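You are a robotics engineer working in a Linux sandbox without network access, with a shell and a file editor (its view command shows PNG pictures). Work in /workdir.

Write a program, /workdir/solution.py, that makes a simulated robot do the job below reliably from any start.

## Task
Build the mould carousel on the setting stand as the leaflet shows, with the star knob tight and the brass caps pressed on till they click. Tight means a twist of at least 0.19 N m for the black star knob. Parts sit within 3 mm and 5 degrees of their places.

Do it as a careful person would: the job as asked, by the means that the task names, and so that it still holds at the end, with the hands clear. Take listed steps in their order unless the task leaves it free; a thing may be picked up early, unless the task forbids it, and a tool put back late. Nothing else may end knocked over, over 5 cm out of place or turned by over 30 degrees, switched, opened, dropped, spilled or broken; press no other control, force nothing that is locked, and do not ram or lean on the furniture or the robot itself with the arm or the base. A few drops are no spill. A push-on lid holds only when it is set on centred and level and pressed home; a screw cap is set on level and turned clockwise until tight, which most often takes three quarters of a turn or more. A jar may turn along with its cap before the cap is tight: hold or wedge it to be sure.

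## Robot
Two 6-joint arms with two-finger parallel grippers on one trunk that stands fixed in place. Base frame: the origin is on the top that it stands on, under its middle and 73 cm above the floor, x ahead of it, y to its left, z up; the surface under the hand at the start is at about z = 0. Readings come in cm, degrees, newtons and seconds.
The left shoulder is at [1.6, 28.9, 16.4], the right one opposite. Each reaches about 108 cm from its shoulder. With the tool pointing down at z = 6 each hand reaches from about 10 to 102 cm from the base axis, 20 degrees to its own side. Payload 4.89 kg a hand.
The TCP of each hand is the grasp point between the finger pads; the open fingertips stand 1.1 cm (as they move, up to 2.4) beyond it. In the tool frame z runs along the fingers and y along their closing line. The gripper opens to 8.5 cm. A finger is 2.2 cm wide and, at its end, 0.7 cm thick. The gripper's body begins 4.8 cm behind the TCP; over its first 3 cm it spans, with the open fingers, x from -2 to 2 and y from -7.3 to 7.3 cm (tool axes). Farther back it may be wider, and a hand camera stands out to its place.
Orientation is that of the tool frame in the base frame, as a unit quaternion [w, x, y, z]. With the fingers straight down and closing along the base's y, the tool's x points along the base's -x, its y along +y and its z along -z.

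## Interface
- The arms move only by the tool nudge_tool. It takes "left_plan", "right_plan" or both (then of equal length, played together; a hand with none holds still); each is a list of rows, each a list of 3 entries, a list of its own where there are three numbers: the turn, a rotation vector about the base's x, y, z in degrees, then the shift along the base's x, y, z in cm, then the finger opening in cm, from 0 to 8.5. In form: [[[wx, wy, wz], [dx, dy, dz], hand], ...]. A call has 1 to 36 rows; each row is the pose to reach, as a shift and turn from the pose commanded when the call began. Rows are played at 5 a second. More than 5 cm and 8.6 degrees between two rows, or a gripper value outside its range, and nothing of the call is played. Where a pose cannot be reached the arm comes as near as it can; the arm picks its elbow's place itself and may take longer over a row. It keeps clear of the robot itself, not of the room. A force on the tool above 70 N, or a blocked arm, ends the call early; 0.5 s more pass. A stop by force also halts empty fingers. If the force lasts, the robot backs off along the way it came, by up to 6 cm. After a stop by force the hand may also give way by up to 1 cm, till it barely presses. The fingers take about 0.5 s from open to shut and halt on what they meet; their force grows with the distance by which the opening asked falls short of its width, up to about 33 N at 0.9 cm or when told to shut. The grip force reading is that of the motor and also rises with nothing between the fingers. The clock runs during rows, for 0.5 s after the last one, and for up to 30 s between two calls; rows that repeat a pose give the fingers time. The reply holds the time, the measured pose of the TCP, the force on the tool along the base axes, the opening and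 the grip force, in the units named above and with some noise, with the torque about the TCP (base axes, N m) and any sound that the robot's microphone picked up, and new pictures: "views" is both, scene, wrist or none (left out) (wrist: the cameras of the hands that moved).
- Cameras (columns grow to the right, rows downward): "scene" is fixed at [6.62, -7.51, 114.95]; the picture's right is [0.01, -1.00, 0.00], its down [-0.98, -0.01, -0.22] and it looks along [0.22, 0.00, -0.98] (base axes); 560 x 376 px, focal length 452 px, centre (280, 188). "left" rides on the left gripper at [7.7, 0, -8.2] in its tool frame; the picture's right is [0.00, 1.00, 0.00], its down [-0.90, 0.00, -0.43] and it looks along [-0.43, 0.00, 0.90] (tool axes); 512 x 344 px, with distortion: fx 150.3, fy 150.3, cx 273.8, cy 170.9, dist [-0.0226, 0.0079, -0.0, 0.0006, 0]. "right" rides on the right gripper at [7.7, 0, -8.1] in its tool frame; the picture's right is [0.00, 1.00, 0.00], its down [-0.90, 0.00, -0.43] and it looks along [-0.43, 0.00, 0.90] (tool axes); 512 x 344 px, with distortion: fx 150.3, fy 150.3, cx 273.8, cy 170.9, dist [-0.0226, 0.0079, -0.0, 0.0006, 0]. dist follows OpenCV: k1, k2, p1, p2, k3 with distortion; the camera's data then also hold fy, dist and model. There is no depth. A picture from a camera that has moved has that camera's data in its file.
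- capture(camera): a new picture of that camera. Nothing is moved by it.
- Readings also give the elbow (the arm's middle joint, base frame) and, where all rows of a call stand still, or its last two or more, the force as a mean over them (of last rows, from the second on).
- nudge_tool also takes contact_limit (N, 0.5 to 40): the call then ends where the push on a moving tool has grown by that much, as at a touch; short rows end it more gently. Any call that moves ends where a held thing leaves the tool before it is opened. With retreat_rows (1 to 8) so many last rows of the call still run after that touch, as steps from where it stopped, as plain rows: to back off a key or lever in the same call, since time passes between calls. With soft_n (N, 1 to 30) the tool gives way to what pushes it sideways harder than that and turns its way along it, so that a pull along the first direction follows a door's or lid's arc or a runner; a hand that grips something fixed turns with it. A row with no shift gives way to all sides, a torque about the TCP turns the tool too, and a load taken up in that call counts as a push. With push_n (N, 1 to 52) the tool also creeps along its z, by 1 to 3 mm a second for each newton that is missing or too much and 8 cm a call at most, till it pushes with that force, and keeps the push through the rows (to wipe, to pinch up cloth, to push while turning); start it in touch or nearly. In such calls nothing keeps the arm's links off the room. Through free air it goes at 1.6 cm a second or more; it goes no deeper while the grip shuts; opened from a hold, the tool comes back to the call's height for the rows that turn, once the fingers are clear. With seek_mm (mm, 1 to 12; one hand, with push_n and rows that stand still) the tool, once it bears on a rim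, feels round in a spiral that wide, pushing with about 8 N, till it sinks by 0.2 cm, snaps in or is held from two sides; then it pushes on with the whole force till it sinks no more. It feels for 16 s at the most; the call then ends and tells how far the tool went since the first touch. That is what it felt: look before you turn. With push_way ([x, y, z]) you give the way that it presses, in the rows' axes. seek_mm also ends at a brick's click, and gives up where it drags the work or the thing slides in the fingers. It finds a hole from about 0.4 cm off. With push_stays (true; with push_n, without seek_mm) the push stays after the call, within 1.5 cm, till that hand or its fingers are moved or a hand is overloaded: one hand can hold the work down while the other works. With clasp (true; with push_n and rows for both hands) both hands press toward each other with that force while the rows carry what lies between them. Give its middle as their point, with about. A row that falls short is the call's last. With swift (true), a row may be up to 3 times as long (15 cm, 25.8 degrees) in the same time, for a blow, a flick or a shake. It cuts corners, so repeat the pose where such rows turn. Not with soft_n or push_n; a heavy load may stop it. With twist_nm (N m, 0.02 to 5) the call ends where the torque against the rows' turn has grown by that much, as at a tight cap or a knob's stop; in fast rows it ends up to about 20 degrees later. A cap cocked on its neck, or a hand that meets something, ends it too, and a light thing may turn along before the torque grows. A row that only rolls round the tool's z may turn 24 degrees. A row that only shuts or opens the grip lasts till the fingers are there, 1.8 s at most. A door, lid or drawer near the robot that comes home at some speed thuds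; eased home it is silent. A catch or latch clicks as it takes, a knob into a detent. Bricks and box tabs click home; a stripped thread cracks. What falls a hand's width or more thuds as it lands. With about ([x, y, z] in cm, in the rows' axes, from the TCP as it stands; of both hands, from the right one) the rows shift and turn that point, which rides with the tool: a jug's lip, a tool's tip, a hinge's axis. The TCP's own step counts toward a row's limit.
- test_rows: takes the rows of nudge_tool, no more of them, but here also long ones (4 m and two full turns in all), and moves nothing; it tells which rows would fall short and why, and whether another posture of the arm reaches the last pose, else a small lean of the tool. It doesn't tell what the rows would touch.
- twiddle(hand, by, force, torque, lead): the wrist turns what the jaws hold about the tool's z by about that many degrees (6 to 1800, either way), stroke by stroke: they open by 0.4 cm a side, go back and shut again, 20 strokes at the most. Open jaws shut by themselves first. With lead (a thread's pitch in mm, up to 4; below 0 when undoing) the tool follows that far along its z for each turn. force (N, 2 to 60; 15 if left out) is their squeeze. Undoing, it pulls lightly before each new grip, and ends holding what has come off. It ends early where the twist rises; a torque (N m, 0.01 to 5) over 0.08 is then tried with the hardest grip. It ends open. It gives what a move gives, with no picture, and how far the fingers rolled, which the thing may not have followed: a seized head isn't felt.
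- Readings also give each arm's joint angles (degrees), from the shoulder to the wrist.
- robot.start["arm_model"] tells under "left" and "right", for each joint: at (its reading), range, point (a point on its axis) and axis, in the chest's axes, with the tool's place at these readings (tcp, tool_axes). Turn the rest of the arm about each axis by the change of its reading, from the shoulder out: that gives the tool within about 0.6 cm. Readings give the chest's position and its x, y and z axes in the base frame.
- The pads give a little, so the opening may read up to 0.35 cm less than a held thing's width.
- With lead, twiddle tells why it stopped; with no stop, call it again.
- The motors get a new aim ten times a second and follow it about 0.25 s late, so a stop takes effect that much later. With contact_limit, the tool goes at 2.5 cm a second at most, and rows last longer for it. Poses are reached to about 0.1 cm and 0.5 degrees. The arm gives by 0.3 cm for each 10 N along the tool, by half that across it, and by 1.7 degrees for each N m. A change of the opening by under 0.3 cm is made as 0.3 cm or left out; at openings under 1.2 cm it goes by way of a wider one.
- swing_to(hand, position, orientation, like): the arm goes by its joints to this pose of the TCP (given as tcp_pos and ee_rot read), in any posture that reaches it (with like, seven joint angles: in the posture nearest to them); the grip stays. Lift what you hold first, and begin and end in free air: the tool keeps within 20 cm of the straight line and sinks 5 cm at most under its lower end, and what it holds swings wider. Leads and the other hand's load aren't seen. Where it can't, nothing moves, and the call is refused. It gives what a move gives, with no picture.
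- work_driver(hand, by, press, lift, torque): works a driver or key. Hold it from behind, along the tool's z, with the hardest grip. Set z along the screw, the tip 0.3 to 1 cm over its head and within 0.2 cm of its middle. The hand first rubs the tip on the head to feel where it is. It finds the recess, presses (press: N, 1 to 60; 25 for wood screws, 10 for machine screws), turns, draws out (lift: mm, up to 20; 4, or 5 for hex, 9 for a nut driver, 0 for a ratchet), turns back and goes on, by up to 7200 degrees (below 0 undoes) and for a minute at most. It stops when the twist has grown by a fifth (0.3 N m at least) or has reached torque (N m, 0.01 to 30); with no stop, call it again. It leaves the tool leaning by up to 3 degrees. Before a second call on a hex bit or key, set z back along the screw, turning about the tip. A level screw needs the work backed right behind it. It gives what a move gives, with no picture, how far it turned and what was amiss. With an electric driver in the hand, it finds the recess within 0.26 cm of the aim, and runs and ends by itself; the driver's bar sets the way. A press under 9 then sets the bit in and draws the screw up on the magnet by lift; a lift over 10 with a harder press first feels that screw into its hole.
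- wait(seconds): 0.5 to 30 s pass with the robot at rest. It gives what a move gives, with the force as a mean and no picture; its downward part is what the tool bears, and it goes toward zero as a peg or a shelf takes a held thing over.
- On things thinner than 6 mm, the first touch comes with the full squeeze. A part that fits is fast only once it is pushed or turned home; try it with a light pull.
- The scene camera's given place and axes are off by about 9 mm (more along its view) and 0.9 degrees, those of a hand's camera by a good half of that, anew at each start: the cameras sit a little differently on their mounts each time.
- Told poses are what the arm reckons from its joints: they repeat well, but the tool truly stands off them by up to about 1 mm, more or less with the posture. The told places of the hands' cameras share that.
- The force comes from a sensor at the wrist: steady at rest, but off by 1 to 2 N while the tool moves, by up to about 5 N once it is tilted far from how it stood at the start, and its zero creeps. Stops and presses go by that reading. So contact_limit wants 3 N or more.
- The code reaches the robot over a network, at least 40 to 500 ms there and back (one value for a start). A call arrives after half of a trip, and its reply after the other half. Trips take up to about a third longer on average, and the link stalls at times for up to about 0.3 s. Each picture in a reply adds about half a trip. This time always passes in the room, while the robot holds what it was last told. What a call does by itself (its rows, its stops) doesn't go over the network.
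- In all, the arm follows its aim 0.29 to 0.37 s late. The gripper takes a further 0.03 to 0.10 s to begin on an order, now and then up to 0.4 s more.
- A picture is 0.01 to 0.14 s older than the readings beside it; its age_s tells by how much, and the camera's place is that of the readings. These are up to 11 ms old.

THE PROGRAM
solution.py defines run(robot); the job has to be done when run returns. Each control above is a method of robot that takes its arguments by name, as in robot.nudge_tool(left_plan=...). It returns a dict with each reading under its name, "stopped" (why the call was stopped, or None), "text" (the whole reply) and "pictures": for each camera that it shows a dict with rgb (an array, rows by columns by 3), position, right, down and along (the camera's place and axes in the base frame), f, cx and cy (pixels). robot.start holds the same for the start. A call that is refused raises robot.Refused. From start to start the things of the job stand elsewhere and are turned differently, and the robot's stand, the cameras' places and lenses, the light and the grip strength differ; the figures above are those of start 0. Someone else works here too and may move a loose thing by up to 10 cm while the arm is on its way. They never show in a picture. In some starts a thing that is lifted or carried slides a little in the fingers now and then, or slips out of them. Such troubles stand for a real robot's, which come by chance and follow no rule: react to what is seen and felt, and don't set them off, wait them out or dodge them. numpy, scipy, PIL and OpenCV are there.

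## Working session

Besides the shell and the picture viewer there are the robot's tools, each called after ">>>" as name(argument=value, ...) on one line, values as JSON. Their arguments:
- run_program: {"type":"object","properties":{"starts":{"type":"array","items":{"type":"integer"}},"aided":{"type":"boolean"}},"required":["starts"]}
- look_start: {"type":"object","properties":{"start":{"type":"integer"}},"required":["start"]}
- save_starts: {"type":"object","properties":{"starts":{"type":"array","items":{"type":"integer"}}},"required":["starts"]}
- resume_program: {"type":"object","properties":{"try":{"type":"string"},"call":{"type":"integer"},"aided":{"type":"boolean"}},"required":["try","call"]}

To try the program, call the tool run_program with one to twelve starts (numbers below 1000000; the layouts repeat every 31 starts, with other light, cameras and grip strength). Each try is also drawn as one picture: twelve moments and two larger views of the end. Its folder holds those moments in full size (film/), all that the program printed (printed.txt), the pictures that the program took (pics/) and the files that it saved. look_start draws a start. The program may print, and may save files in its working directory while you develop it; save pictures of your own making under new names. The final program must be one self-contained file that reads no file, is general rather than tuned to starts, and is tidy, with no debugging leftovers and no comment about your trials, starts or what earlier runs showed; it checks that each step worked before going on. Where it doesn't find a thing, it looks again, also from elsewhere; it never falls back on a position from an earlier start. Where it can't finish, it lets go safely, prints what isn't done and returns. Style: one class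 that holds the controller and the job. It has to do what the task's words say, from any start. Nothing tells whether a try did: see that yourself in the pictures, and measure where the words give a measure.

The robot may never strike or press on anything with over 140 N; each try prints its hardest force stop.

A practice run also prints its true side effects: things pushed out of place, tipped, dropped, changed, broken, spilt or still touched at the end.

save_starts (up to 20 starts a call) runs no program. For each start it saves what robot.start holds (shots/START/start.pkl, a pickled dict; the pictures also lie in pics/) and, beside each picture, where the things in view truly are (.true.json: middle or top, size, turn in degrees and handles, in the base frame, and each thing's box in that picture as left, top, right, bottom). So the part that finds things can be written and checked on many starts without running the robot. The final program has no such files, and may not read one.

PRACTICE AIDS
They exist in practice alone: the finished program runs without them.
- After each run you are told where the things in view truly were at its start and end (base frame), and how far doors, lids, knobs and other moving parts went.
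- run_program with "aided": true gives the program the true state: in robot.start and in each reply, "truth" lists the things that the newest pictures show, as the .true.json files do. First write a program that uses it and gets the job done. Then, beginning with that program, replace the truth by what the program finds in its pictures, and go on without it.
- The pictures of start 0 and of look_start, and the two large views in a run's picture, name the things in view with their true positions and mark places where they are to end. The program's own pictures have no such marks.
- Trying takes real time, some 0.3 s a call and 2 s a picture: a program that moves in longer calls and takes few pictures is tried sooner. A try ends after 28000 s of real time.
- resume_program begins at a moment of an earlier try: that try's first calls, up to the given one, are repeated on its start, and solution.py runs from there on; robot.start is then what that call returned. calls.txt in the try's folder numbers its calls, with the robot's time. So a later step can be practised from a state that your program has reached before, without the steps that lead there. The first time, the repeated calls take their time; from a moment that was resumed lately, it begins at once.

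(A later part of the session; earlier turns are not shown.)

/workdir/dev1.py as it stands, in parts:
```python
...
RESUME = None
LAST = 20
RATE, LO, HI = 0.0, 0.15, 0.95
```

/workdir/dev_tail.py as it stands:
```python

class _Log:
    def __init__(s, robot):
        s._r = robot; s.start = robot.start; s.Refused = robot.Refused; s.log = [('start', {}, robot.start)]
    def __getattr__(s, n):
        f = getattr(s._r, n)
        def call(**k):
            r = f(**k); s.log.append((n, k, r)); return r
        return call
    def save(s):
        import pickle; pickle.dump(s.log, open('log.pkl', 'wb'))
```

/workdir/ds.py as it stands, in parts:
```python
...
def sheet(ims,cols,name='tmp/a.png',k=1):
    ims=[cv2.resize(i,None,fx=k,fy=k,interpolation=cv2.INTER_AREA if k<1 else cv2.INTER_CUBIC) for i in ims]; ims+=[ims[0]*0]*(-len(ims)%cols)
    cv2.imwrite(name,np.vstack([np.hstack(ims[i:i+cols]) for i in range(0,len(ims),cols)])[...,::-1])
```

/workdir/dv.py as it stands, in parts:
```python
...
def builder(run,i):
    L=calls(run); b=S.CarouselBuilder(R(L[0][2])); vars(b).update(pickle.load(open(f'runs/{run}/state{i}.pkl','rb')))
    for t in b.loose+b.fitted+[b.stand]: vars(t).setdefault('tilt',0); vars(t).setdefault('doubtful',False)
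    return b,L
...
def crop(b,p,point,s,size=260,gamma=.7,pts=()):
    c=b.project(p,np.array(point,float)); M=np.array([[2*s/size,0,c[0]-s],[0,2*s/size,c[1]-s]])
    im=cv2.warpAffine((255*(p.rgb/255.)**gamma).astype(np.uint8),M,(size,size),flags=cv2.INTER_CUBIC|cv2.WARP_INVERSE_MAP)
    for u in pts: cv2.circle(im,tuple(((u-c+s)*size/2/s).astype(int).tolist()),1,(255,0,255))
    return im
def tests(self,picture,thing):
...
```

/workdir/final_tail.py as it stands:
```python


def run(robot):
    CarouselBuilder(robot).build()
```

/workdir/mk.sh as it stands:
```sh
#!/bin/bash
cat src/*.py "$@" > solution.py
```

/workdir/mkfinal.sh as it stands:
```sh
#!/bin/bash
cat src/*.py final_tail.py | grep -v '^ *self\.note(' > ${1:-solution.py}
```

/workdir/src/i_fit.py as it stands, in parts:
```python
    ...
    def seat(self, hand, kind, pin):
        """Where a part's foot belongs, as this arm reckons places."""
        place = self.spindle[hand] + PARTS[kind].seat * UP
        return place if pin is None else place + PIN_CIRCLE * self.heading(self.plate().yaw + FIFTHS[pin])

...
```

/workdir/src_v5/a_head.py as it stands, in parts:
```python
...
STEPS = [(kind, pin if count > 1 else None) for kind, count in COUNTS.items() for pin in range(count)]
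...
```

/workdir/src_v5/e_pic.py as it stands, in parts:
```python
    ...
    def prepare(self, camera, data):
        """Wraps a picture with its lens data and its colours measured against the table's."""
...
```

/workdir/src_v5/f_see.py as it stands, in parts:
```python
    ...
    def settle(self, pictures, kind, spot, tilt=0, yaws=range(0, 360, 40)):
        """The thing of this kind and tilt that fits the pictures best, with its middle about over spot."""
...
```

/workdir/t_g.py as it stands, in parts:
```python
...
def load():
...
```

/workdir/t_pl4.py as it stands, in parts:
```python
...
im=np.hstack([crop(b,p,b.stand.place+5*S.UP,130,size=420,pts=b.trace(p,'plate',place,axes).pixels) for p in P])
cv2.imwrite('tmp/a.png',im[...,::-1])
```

View /workdir/runs/053_start157/film.png

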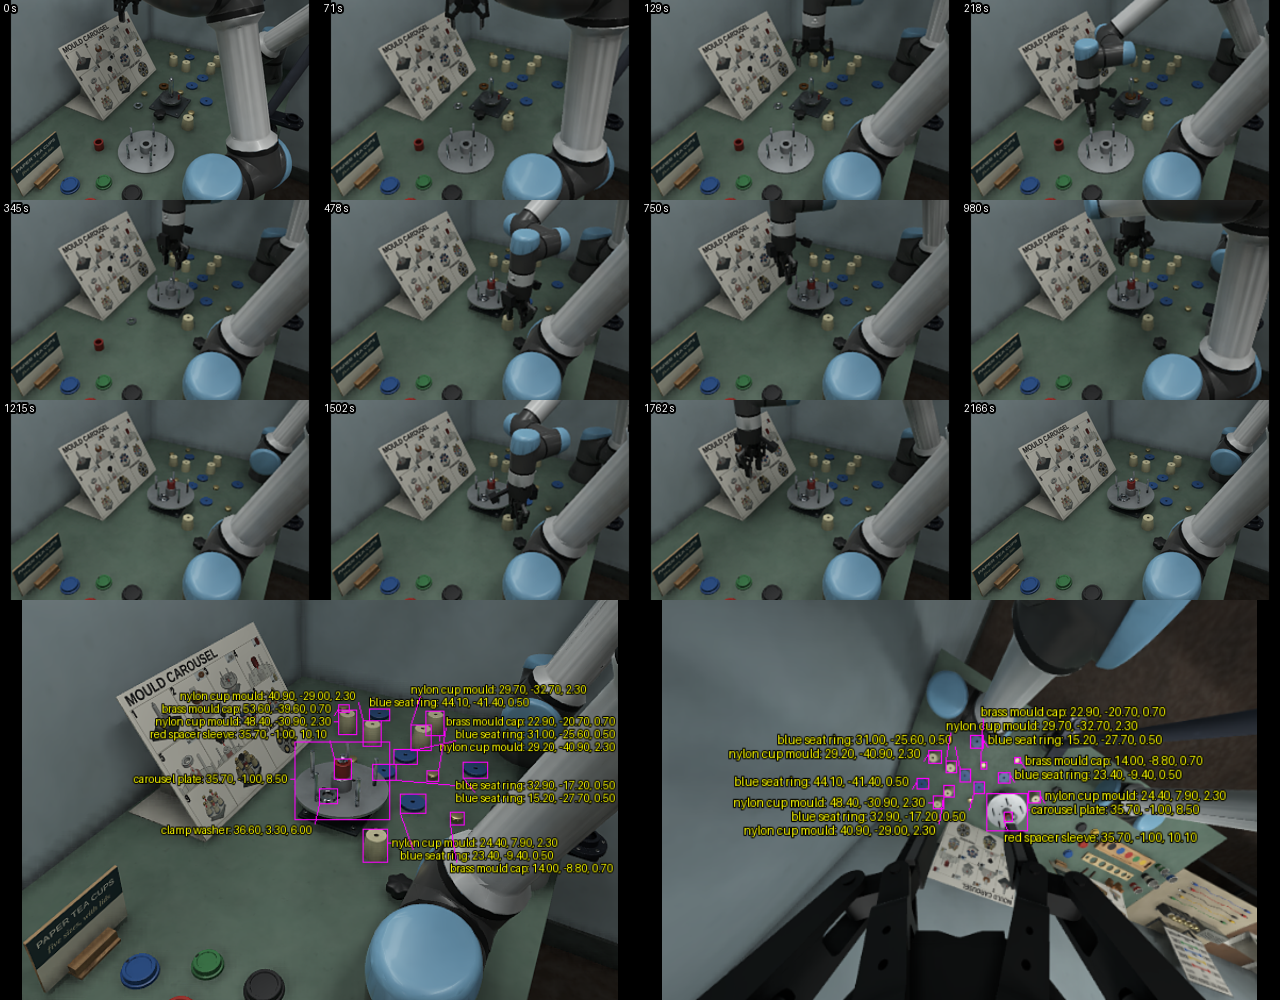

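View /workdir/runs/053_start158/film.png

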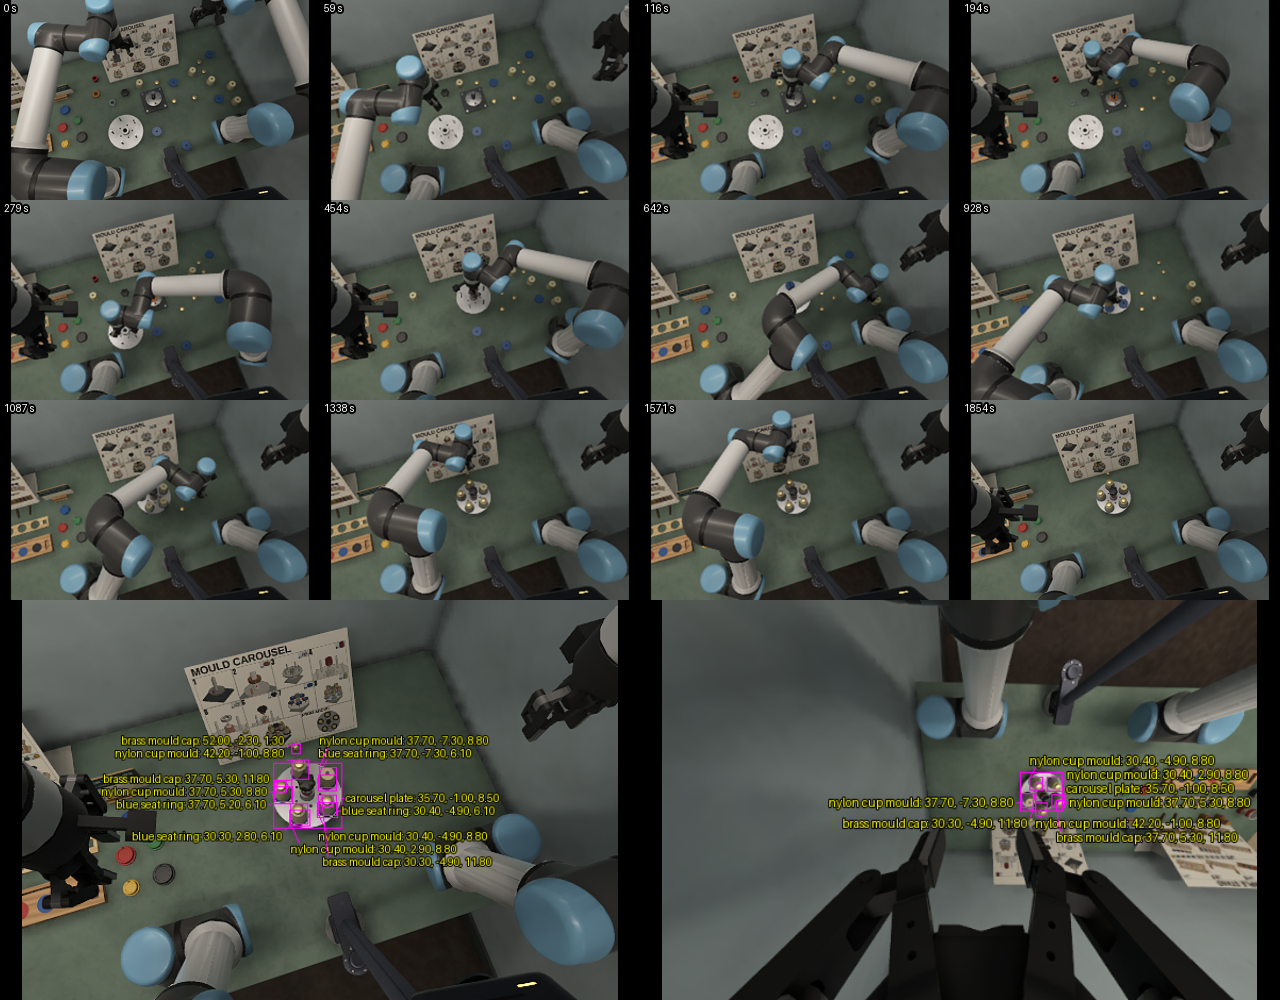

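```bash
cd /workdir && cat > ends.py <<'EOF'
# crops round the carousel from the last film frame of each run
import sys,glob,cv2,numpy as np
ims=[]
for d in sys.argv[1:]:
    film=cv2.imread(d+'/film.png'); big=film[600:,:640]
    m=(big[...,0]>230)&(big[...,1]<40)&(big[...,2]>230)
    last=cv2.imread(sorted(glob.glob(d+'/film/*.png'))[-1])
    cols=np.flatnonzero(big.sum((0,2))>3000); s=last.shape[0]/big.shape[0]
    ys,xs=np.nonzero(m); c=np.array([(np.median(xs)-cols[0])*s,np.median(ys)*s]); r=max(np.ptp(np.percentile(xs,[3,97])),np.ptp(np.percentile(ys,[3,97])))*s*.85
    M=np.array([[2*r/320,0,c[0]-r],[0,2*r/320,c[1]-r]])
    im=cv2.warpAffine((255*(last/255.)**.7).astype(np.uint8),M,(320,320),flags=cv2.INTER_CUBIC|cv2.WARP_INVERSE_MAP)
    cv2.putText(im,d.split('start')[-1],(4,18),0,.6,(0,255,255),2); ims.append(im)
while len(ims)%4: ims.append(0*ims[0])
cv2.imwrite('tmp/a.png',np.vstack([np.hstack(ims[i:i+4]) for i in range(0,len(ims),4)]))
EOF
python3 ends.py runs/053_start159 runs/053_start16?
```

```text
(no output)
```

View /workdir/tmp/a.png

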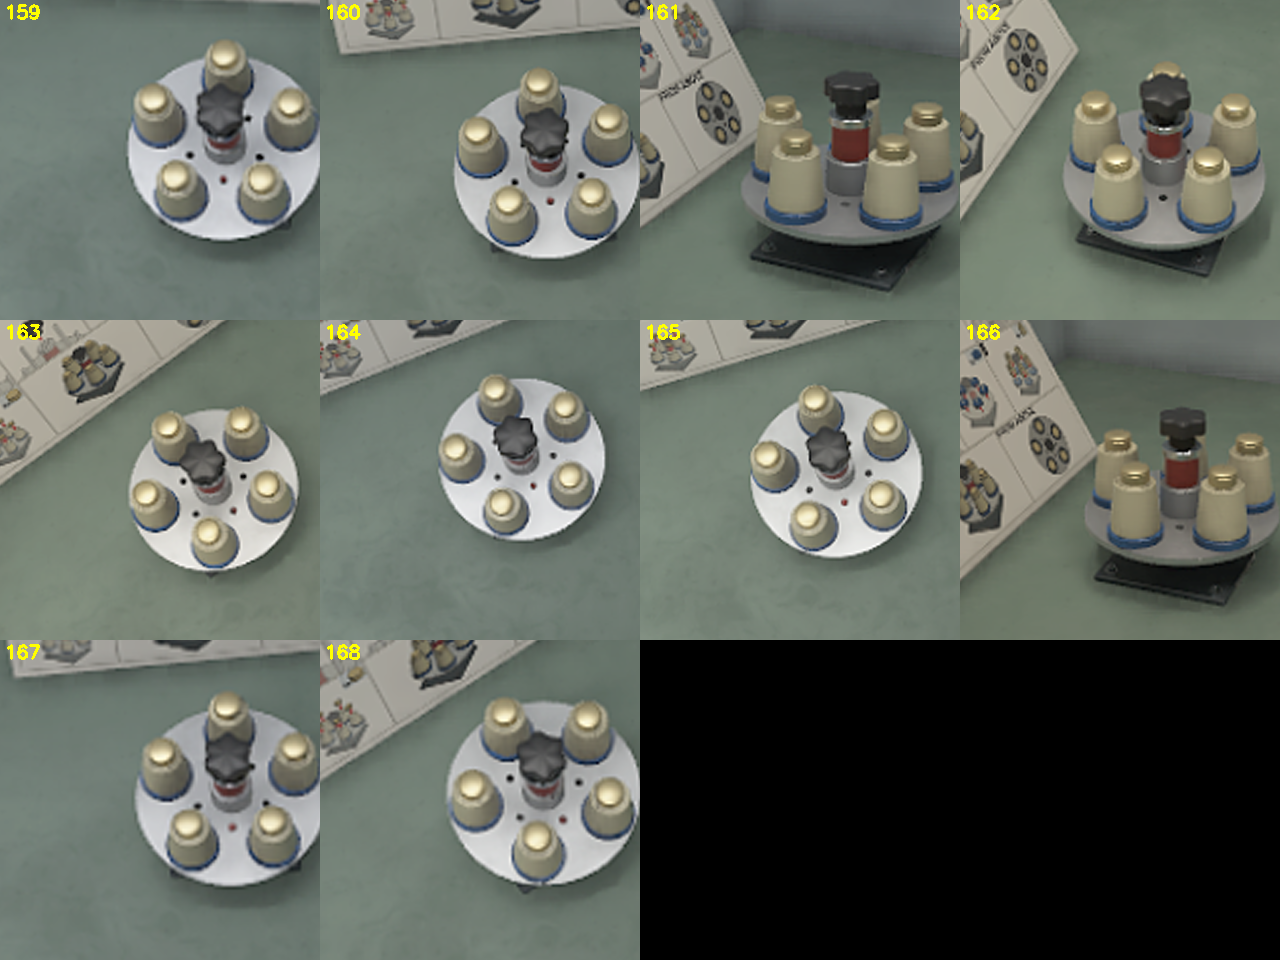

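```bash
cd /workdir && ./mk.sh dev1.py dev_tail.py && sed -i 's/^LAST = 20/LAST = 1/' solution.py && cat ds.py && cat runs/053_start157/pics/200_*.json 2>/dev/null | head -40; ls runs/053_start157/pics | sed -n '100,112p'; grep -c capture runs/053_start157/calls.txt
```

```text
import pickle,json,glob,numpy as np,cv2
def truth(s):
    T={}
    for cam in ['scene','left','right']:
        for t in json.load(open(f'/workdir/shots/{s%31}/pics/000_{cam}.true.json'))['things']: T[(t['name'],tuple(t['centre']))]=t
    return [({'mould':'cup'}.get(t['name'].split()[-1],t['name'].split()[-1]),np.array(t['centre']),t['yaw']) for t in T.values()]
class R:
    def __init__(s,st): s.start=st
def load(run,B):
    L=pickle.load(open(f'/workdir/runs/{run}/log.pkl','rb')); b=B(R(L[0][2])); P=[]
    for n,k,r in L:
        for c,d in r.get('pictures',{}).items():
            if c!='scene': P.append(b.prepare(c,d))
    return b,P,L
def sheet(ims,cols,name='tmp/a.png',k=1):
    ims=[cv2.resize(i,None,fx=k,fy=k,interpolation=cv2.INTER_AREA if k<1 else cv2.INTER_CUBIC) for i in ims]; ims+=[ims[0]*0]*(-len(ims)%cols)
    cv2.imwrite(name,np.vstack([np.hstack(ims[i:i+cols]) for i in range(0,len(ims),cols)])[...,::-1])
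{"position": [28.86, -4.12, 29.2], "right": [-0.4164, 0.9091, -0.0003], "down": [0.8184, 0.375, 0.4353], "along": [0.3959, 0.181, -0.9003], "f": 150.3, "cx": 273.8, "cy": 170.9, "fy": 150.3, "dist": [-0.0226, 0.0079, -0.0, 0.0006, 0], "model": "radial", "age_s": 0.019}214_right.png
218_right.json
218_right.png
220_right.json
220_right.png
222_right.json
222_right.png
224_right.json
224_right.png
228_right.json
228_right.png
230_right.json
230_right.png
252
```

>>> run_program(starts=[157,158], aided=true)

```text
start 157: the program ran to its end; ended at 156 s after 52 calls; force stops 0; side effects: none; picture: runs/054_start157/film.png
truly, at the start (base frame, cm): bronze thrust collar middle [43.6, -10.8, 0.5], turned 162.0 degrees; carousel plate middle [31.9, 25.3, 3.5], turned -101.0 degrees; red spacer sleeve middle [46.4, 31.4, 1.5], turned 105.0 degrees; clamp washer middle [46.5, 6.2, 0.4], turned -175.0 degrees; blue seat ring middle [44.1, -41.4, 0.5], turned -154.0 degrees; nylon cup mould middle [24.4, 7.9, 2.3], turned 116.0 degrees; blue seat ring middle [32.9, -17.2, 0.5], turned -21.0 degrees; nylon cup mould middle [29.2, -40.9, 2.3], turned -136.0 degrees; blue seat ring middle [15.2, -27.7, 0.5], turned -17.0 degrees; nylon cup mould middle [48.4, -30.9, 2.3], turned 114.0 degrees; blue seat ring middle [23.4, -9.4, 0.5], turned 159.0 degrees; nylon cup mould middle [40.9, -29.0, 2.3], turned -89.0 degrees; blue seat ring middle [31.0, -25.6, 0.5], turned -179.0 degrees; nylon cup mould middle [29.7, -32.7, 2.3], turned -178.0 degrees; brass mould cap middle [25.9, 0.7, 0.7], turned -74.0 degrees; brass mould cap middle [53.6, -39.6, 0.7], turned 127.0 degrees
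truly, at the end (base frame, cm): bronze thrust collar middle [35.7, -1.0, 4.5], turned 123.0 degrees; carousel plate middle [31.9, 25.3, 3.5], turned -101.0 degrees; red spacer sleeve middle [46.4, 31.4, 1.5], turned 105.0 degrees; clamp washer middle [46.5, 6.2, 0.4], turned -175.0 degrees; blue seat ring middle [44.1, -41.4, 0.5], turned -154.0 degrees; nylon cup mould middle [24.4, 7.9, 2.3], turned 116.0 degrees; blue seat ring middle [32.9, -17.2, 0.5], turned -21.0 degrees; nylon cup mould middle [29.2, -40.9, 2.3], turned -136.0 degrees; blue seat ring middle [15.2, -27.7, 0.5], turned -17.0 degrees; nylon cup mould middle [48.4, -30.9, 2.3], turned 114.0 degrees; blue seat ring middle [23.4, -9.4, 0.5], turned 159.0 degrees; nylon cup mould middle [40.9, -29.0, 2.3], turned -89.0 degrees; blue seat ring middle [31.0, -25.6, 0.5], turned -179.0 degrees; nylon cup mould middle [29.7, -32.7, 2.3], turned -178.0 degrees; brass mould cap middle [25.9, 0.7, 0.7], turned -74.0 degrees; brass mould cap middle [53.6, -39.6, 0.7], turned 127.0 degrees
The carousel is built, with the knob tight (0.00 N m) and the caps pressed on.

start 158: the program ran to its end; ended at 155 s after 56 calls; force stops 0; side effects: none; picture: runs/054_start158/film.png
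truly, at the start (base frame, cm): bronze thrust collar middle [48.9, 29.1, 0.5], turned -73.0 degrees; carousel plate middle [23.1, 18.4, 3.5], turned -81.0 degrees; red spacer sleeve middle [57.7, 27.5, 1.5], turned 53.0 degrees; clamp washer middle [41.2, 21.6, 0.4], turned 40.0 degrees; blue seat ring middle [6.4, -10.1, 0.5], turned -93.0 degrees; nylon cup mould middle [46.9, 3.9, 2.3], turned -79.0 degrees; blue seat ring middle [25.5, -36.5, 0.5], turned -154.0 degrees; nylon cup mould middle [30.5, -45.7, 2.3], turned 149.0 degrees; blue seat ring middle [18.1, 2.6, 0.5], turned 19.0 degrees; nylon cup mould middle [21.1, -44.7, 2.3], turned -80.0 degrees; blue seat ring middle [42.6, -15.1, 0.5], turned 102.0 degrees; nylon cup mould middle [45.3, -27.3, 2.3], turned -30.0 degrees; blue seat ring middle [53.9, -42.0, 0.5], turned 69.0 degrees; nylon cup mould middle [36.8, -35.7, 2.3], turned 165.0 degrees; brass mould cap middle [45.5, -5.9, 0.7], turned 113.0 degrees; brass mould cap middle [50.7, -34.0, 0.7], turned 55.0 degrees
truly, at the end (base frame, cm): bronze thrust collar middle [35.7, -1.0, 4.5], turned -78.0 degrees; carousel plate middle [23.1, 18.4, 3.5], turned -81.0 degrees; red spacer sleeve middle [57.7, 27.5, 1.5], turned 53.0 degrees; clamp washer middle [41.2, 21.6, 0.4], turned 40.0 degrees; blue seat ring middle [6.4, -10.1, 0.5], turned -93.0 degrees; nylon cup mould middle [46.9, 3.9, 2.3], turned -79.0 degrees; blue seat ring middle [25.5, -36.5, 0.5], turned -154.0 degrees; nylon cup mould middle [30.5, -45.7, 2.3], turned 149.0 degrees; blue seat ring middle [18.1, 2.6, 0.5], turned 19.0 degrees; nylon cup mould middle [21.1, -44.7, 2.3], turned -80.0 degrees; blue seat ring middle [42.6, -15.1, 0.5], turned 102.0 degrees; nylon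 cup mould middle [45.3, -27.3, 2.3], turned -30.0 degrees; blue seat ring middle [53.9, -42.0, 0.5], turned 69.0 degrees; nylon cup mould middle [36.8, -35.7, 2.3], turned 165.0 degrees; brass mould cap middle [45.5, -5.9, 0.7], turned 113.0 degrees; brass mould cap middle [50.7, -34.0, 0.7], turned 55.0 degrees
The carousel is built, with the knob tight (0.00 N m) and the caps pressed on.
```

```bash
cd /workdir && ./mkfinal.sh && cat > fv.py <<'EOF'
# pictures of final-build runs (pics/ folder) with the state of a dev run of the same start
from dv import *
import json,glob,os
UP=S.UP
def fpic(b,run,n,opening=5.0):
    f,=glob.glob(f'runs/{run}/pics/{n:03d}_*.png'); cam=f.split('_')[-1][:-4]
    d=json.load(open(f[:-4]+'.json')); d['rgb']=cv2.imread(f)[...,::-1].copy()
    b.readings=dict(b.readings); b.readings[cam+'_gripper_width']=opening
    return b.prepare(cam,d)
def numbers(run): return sorted(int(os.path.basename(f)[:3]) for f in glob.glob(f'runs/{run}/pics/*.png') if not os.path.basename(f).startswith('000'))
def where(run,n):
    f,=glob.glob(f'runs/{run}/pics/{n:03d}_*.json'); return f.split('_')[-1][:-5], json.load(open(f))['position']
def fit_upto(b,count,yaw):
    for kind,pin in S.STEPS[len(b.fitted):count]:
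        t=next((t for t in b.loose if t.kind==kind),None) or NS(kind=kind,tilt=0,votes=4,doubtful=False,distance=20.,yaw=0.)
        b.loose=[o for o in b.loose if o is not t]
        if kind=='plate': t.yaw=yaw-((yaw-b.stand.index)%72-36)
        t.place,t.pin=b.seat('right',kind,pin),pin
        b.fitted.append(t)
EOF
cat > t_a.py <<'EOF'
from fv import *
run='053_start157'
b,L=builder('054_start157',1); fit_upto(b,3,-92)
N=numbers(run); print([(n,*where(run,n)) for n in N if 140<n<215])
EOF
python3 t_a.py
```

```text
[(144, 'right', [33.55, -8.12, 28.06]), (154, 'right', [41.04, 26.0, 17.12]), (158, 'right', [41.17, 26.04, 11.63]), (163, 'right', [29.67, -5.57, 27.23]), (172, 'right', [37.51, 11.55, 14.79]), (177, 'right', [37.48, 11.37, 10.69]), (189, 'right', [30.27, -6.15, 29.23]), (192, 'right', [26.07, 17.42, 17.52]), (196, 'right', [12.52, 12.41, 17.49]), (198, 'right', [20.51, 9.34, 17.59]), (200, 'right', [28.86, -4.12, 29.2]), (203, 'right', [26.08, 17.2, 17.49]), (207, 'right', [12.42, 12.33, 17.52]), (209, 'right', [20.45, 9.18, 17.56]), (211, 'right', [31.19, -7.09, 29.23]), (214, 'right', [26.1, 17.34, 17.57])]
```

```bash
cd /workdir && sed -n 176,200p runs/053_start157/calls.txt | tr '\n' ';'; cat > t_a.py <<'EOF'
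from fv import *
run='053_start157'
b,L=builder('054_start157',1); fit_upto(b,3,-92)
N=[n for n in numbers(run) if n>185]
near=[n for n in N if np.hypot(*(np.array(where(run,n)[1][:2])-b.stand.place[:2]))<12 and where(run,n)[1][2]>20]
print(near)
w=NS(kind='washer',place=np.array([36.6,3.3,5.6]),yaw=0.,tilt=0)
ims=[]
for n in near[:12]:
    p=fpic(b,run,n); ims.append(crop(b,p,b.stand.place+5.6*UP,70,size=320)); print(n,tests(b,p,b.settle([p],'washer',w.place)))
sheet(ims,4)
EOF
python3 t_a.py
```

```text
176 464.7 s capture;177 471.7 s nudge_tool;178 473.2 s nudge_tool;179 473.4 s capture;180 478.5 s nudge_tool;181 481.4 s nudge_tool;182 481.6 s capture;183 486.7 s nudge_tool;184 487.0 s capture;185 490.8 s nudge_tool;186 491.0 s capture;187 497.7 s nudge_tool;188 498.0 s capture;189 504.3 s nudge_tool;190 507.6 s nudge_tool;191 507.8 s capture;192 512.3 s nudge_tool;193 512.5 s capture;194 518.5 s nudge_tool;195 518.8 s capture;196 526.1 s nudge_tool;197 528.2 s nudge_tool;198 528.4 s capture;199 532.1 s nudge_tool;200 532.4 s capture;[189, 200, 211, 222, 224, 228, 230, 232, 259, 261, 263, 265, 268, 271, 275, 310, 312, 316, 319, 321, 326, 376, 379, 381, 384, 420, 422, 425, 429, 474, 476, 480, 483, 485, 534, 546, 556, 559, 571, 573, 576, 578, 589, 592, 598, 638, 640, 642, 644, 646, 699, 710, 722, 733, 740]
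189 share=1.00 face=0.78 inner=0.80 table=0.00 carr=0.88 edge=0.40 shade=-0.27 hole=-0.15 g=-0.14 b=-0.02 lev=115.42
200 share=1.00 face=1.00 inner=0.96 table=0.00 carr=0.85 edge=0.48 shade=-0.23 hole=-0.15 g=-0.13 b=0.01 lev=113.78
211 share=1.00 face=0.77 inner=0.89 table=0.00 carr=0.93 edge=0.36 shade=-0.12 hole=-0.11 g=-0.14 b=-0.04 lev=126.57
222 share=1.00 face=0.80 inner=0.79 table=0.00 carr=0.73 edge=0.51 shade=-0.17 hole=-0.26 g=-0.15 b=-0.07 lev=130.74
224 share=1.00 face=1.00 inner=1.00 table=0.00 carr=1.00 edge=0.40 shade=0.03 hole=0.04 g=-0.14 b=-0.03 lev=211.93
228 share=1.00 face=1.00 inner=1.00 table=0.00 carr=1.00 edge=0.47 shade=-0.24 hole=-0.15 g=-0.13 b=0.01 lev=123.24
230 share=1.00 face=1.00 inner=1.00 table=0.00 carr=1.00 edge=0.45 shade=-0.16 hole=-0.20 g=-0.12 b=0.05 lev=102.46
232 share=0.05 face=0.00 inner=1.00 table=0.00 carr=1.00 edge=0.14 shade=-0.16 hole=nan g=0.00 b=0.00 lev=0.00
259 share=1.00 face=1.00 inner=1.00 table=0.00 carr=1.00 edge=0.58 shade=-0.13 hole=-0.05 g=-0.14 b=-0.02 lev=167.33
261 share=0.47 face=0.77 inner=1.00 table=0.03 carr=0.97 edge=0.30 shade=-0.52 hole=0.06 g=-0.11 b=0.00 lev=70.26
263 share=0.22 face=0.52 inner=0.78 table=0.11 carr=0.89 edge=0.55 shade=-0.68 hole=-0.15 g=-0.17 b=-0.12 lev=28.73
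265 share=1.00 face=1.00 inner=0.95 table=0.00 carr=0.82 edge=0.53 shade=-0.23 hole=-0.18 g=-0.12 b=0.05 lev=98.16/workdir/dv.py:31: RuntimeWarning: invalid value encountered in scalar divide
  hole = np.log(np.median(self.sample(bright, face)) / self.sample(bright, middle).mean())
```

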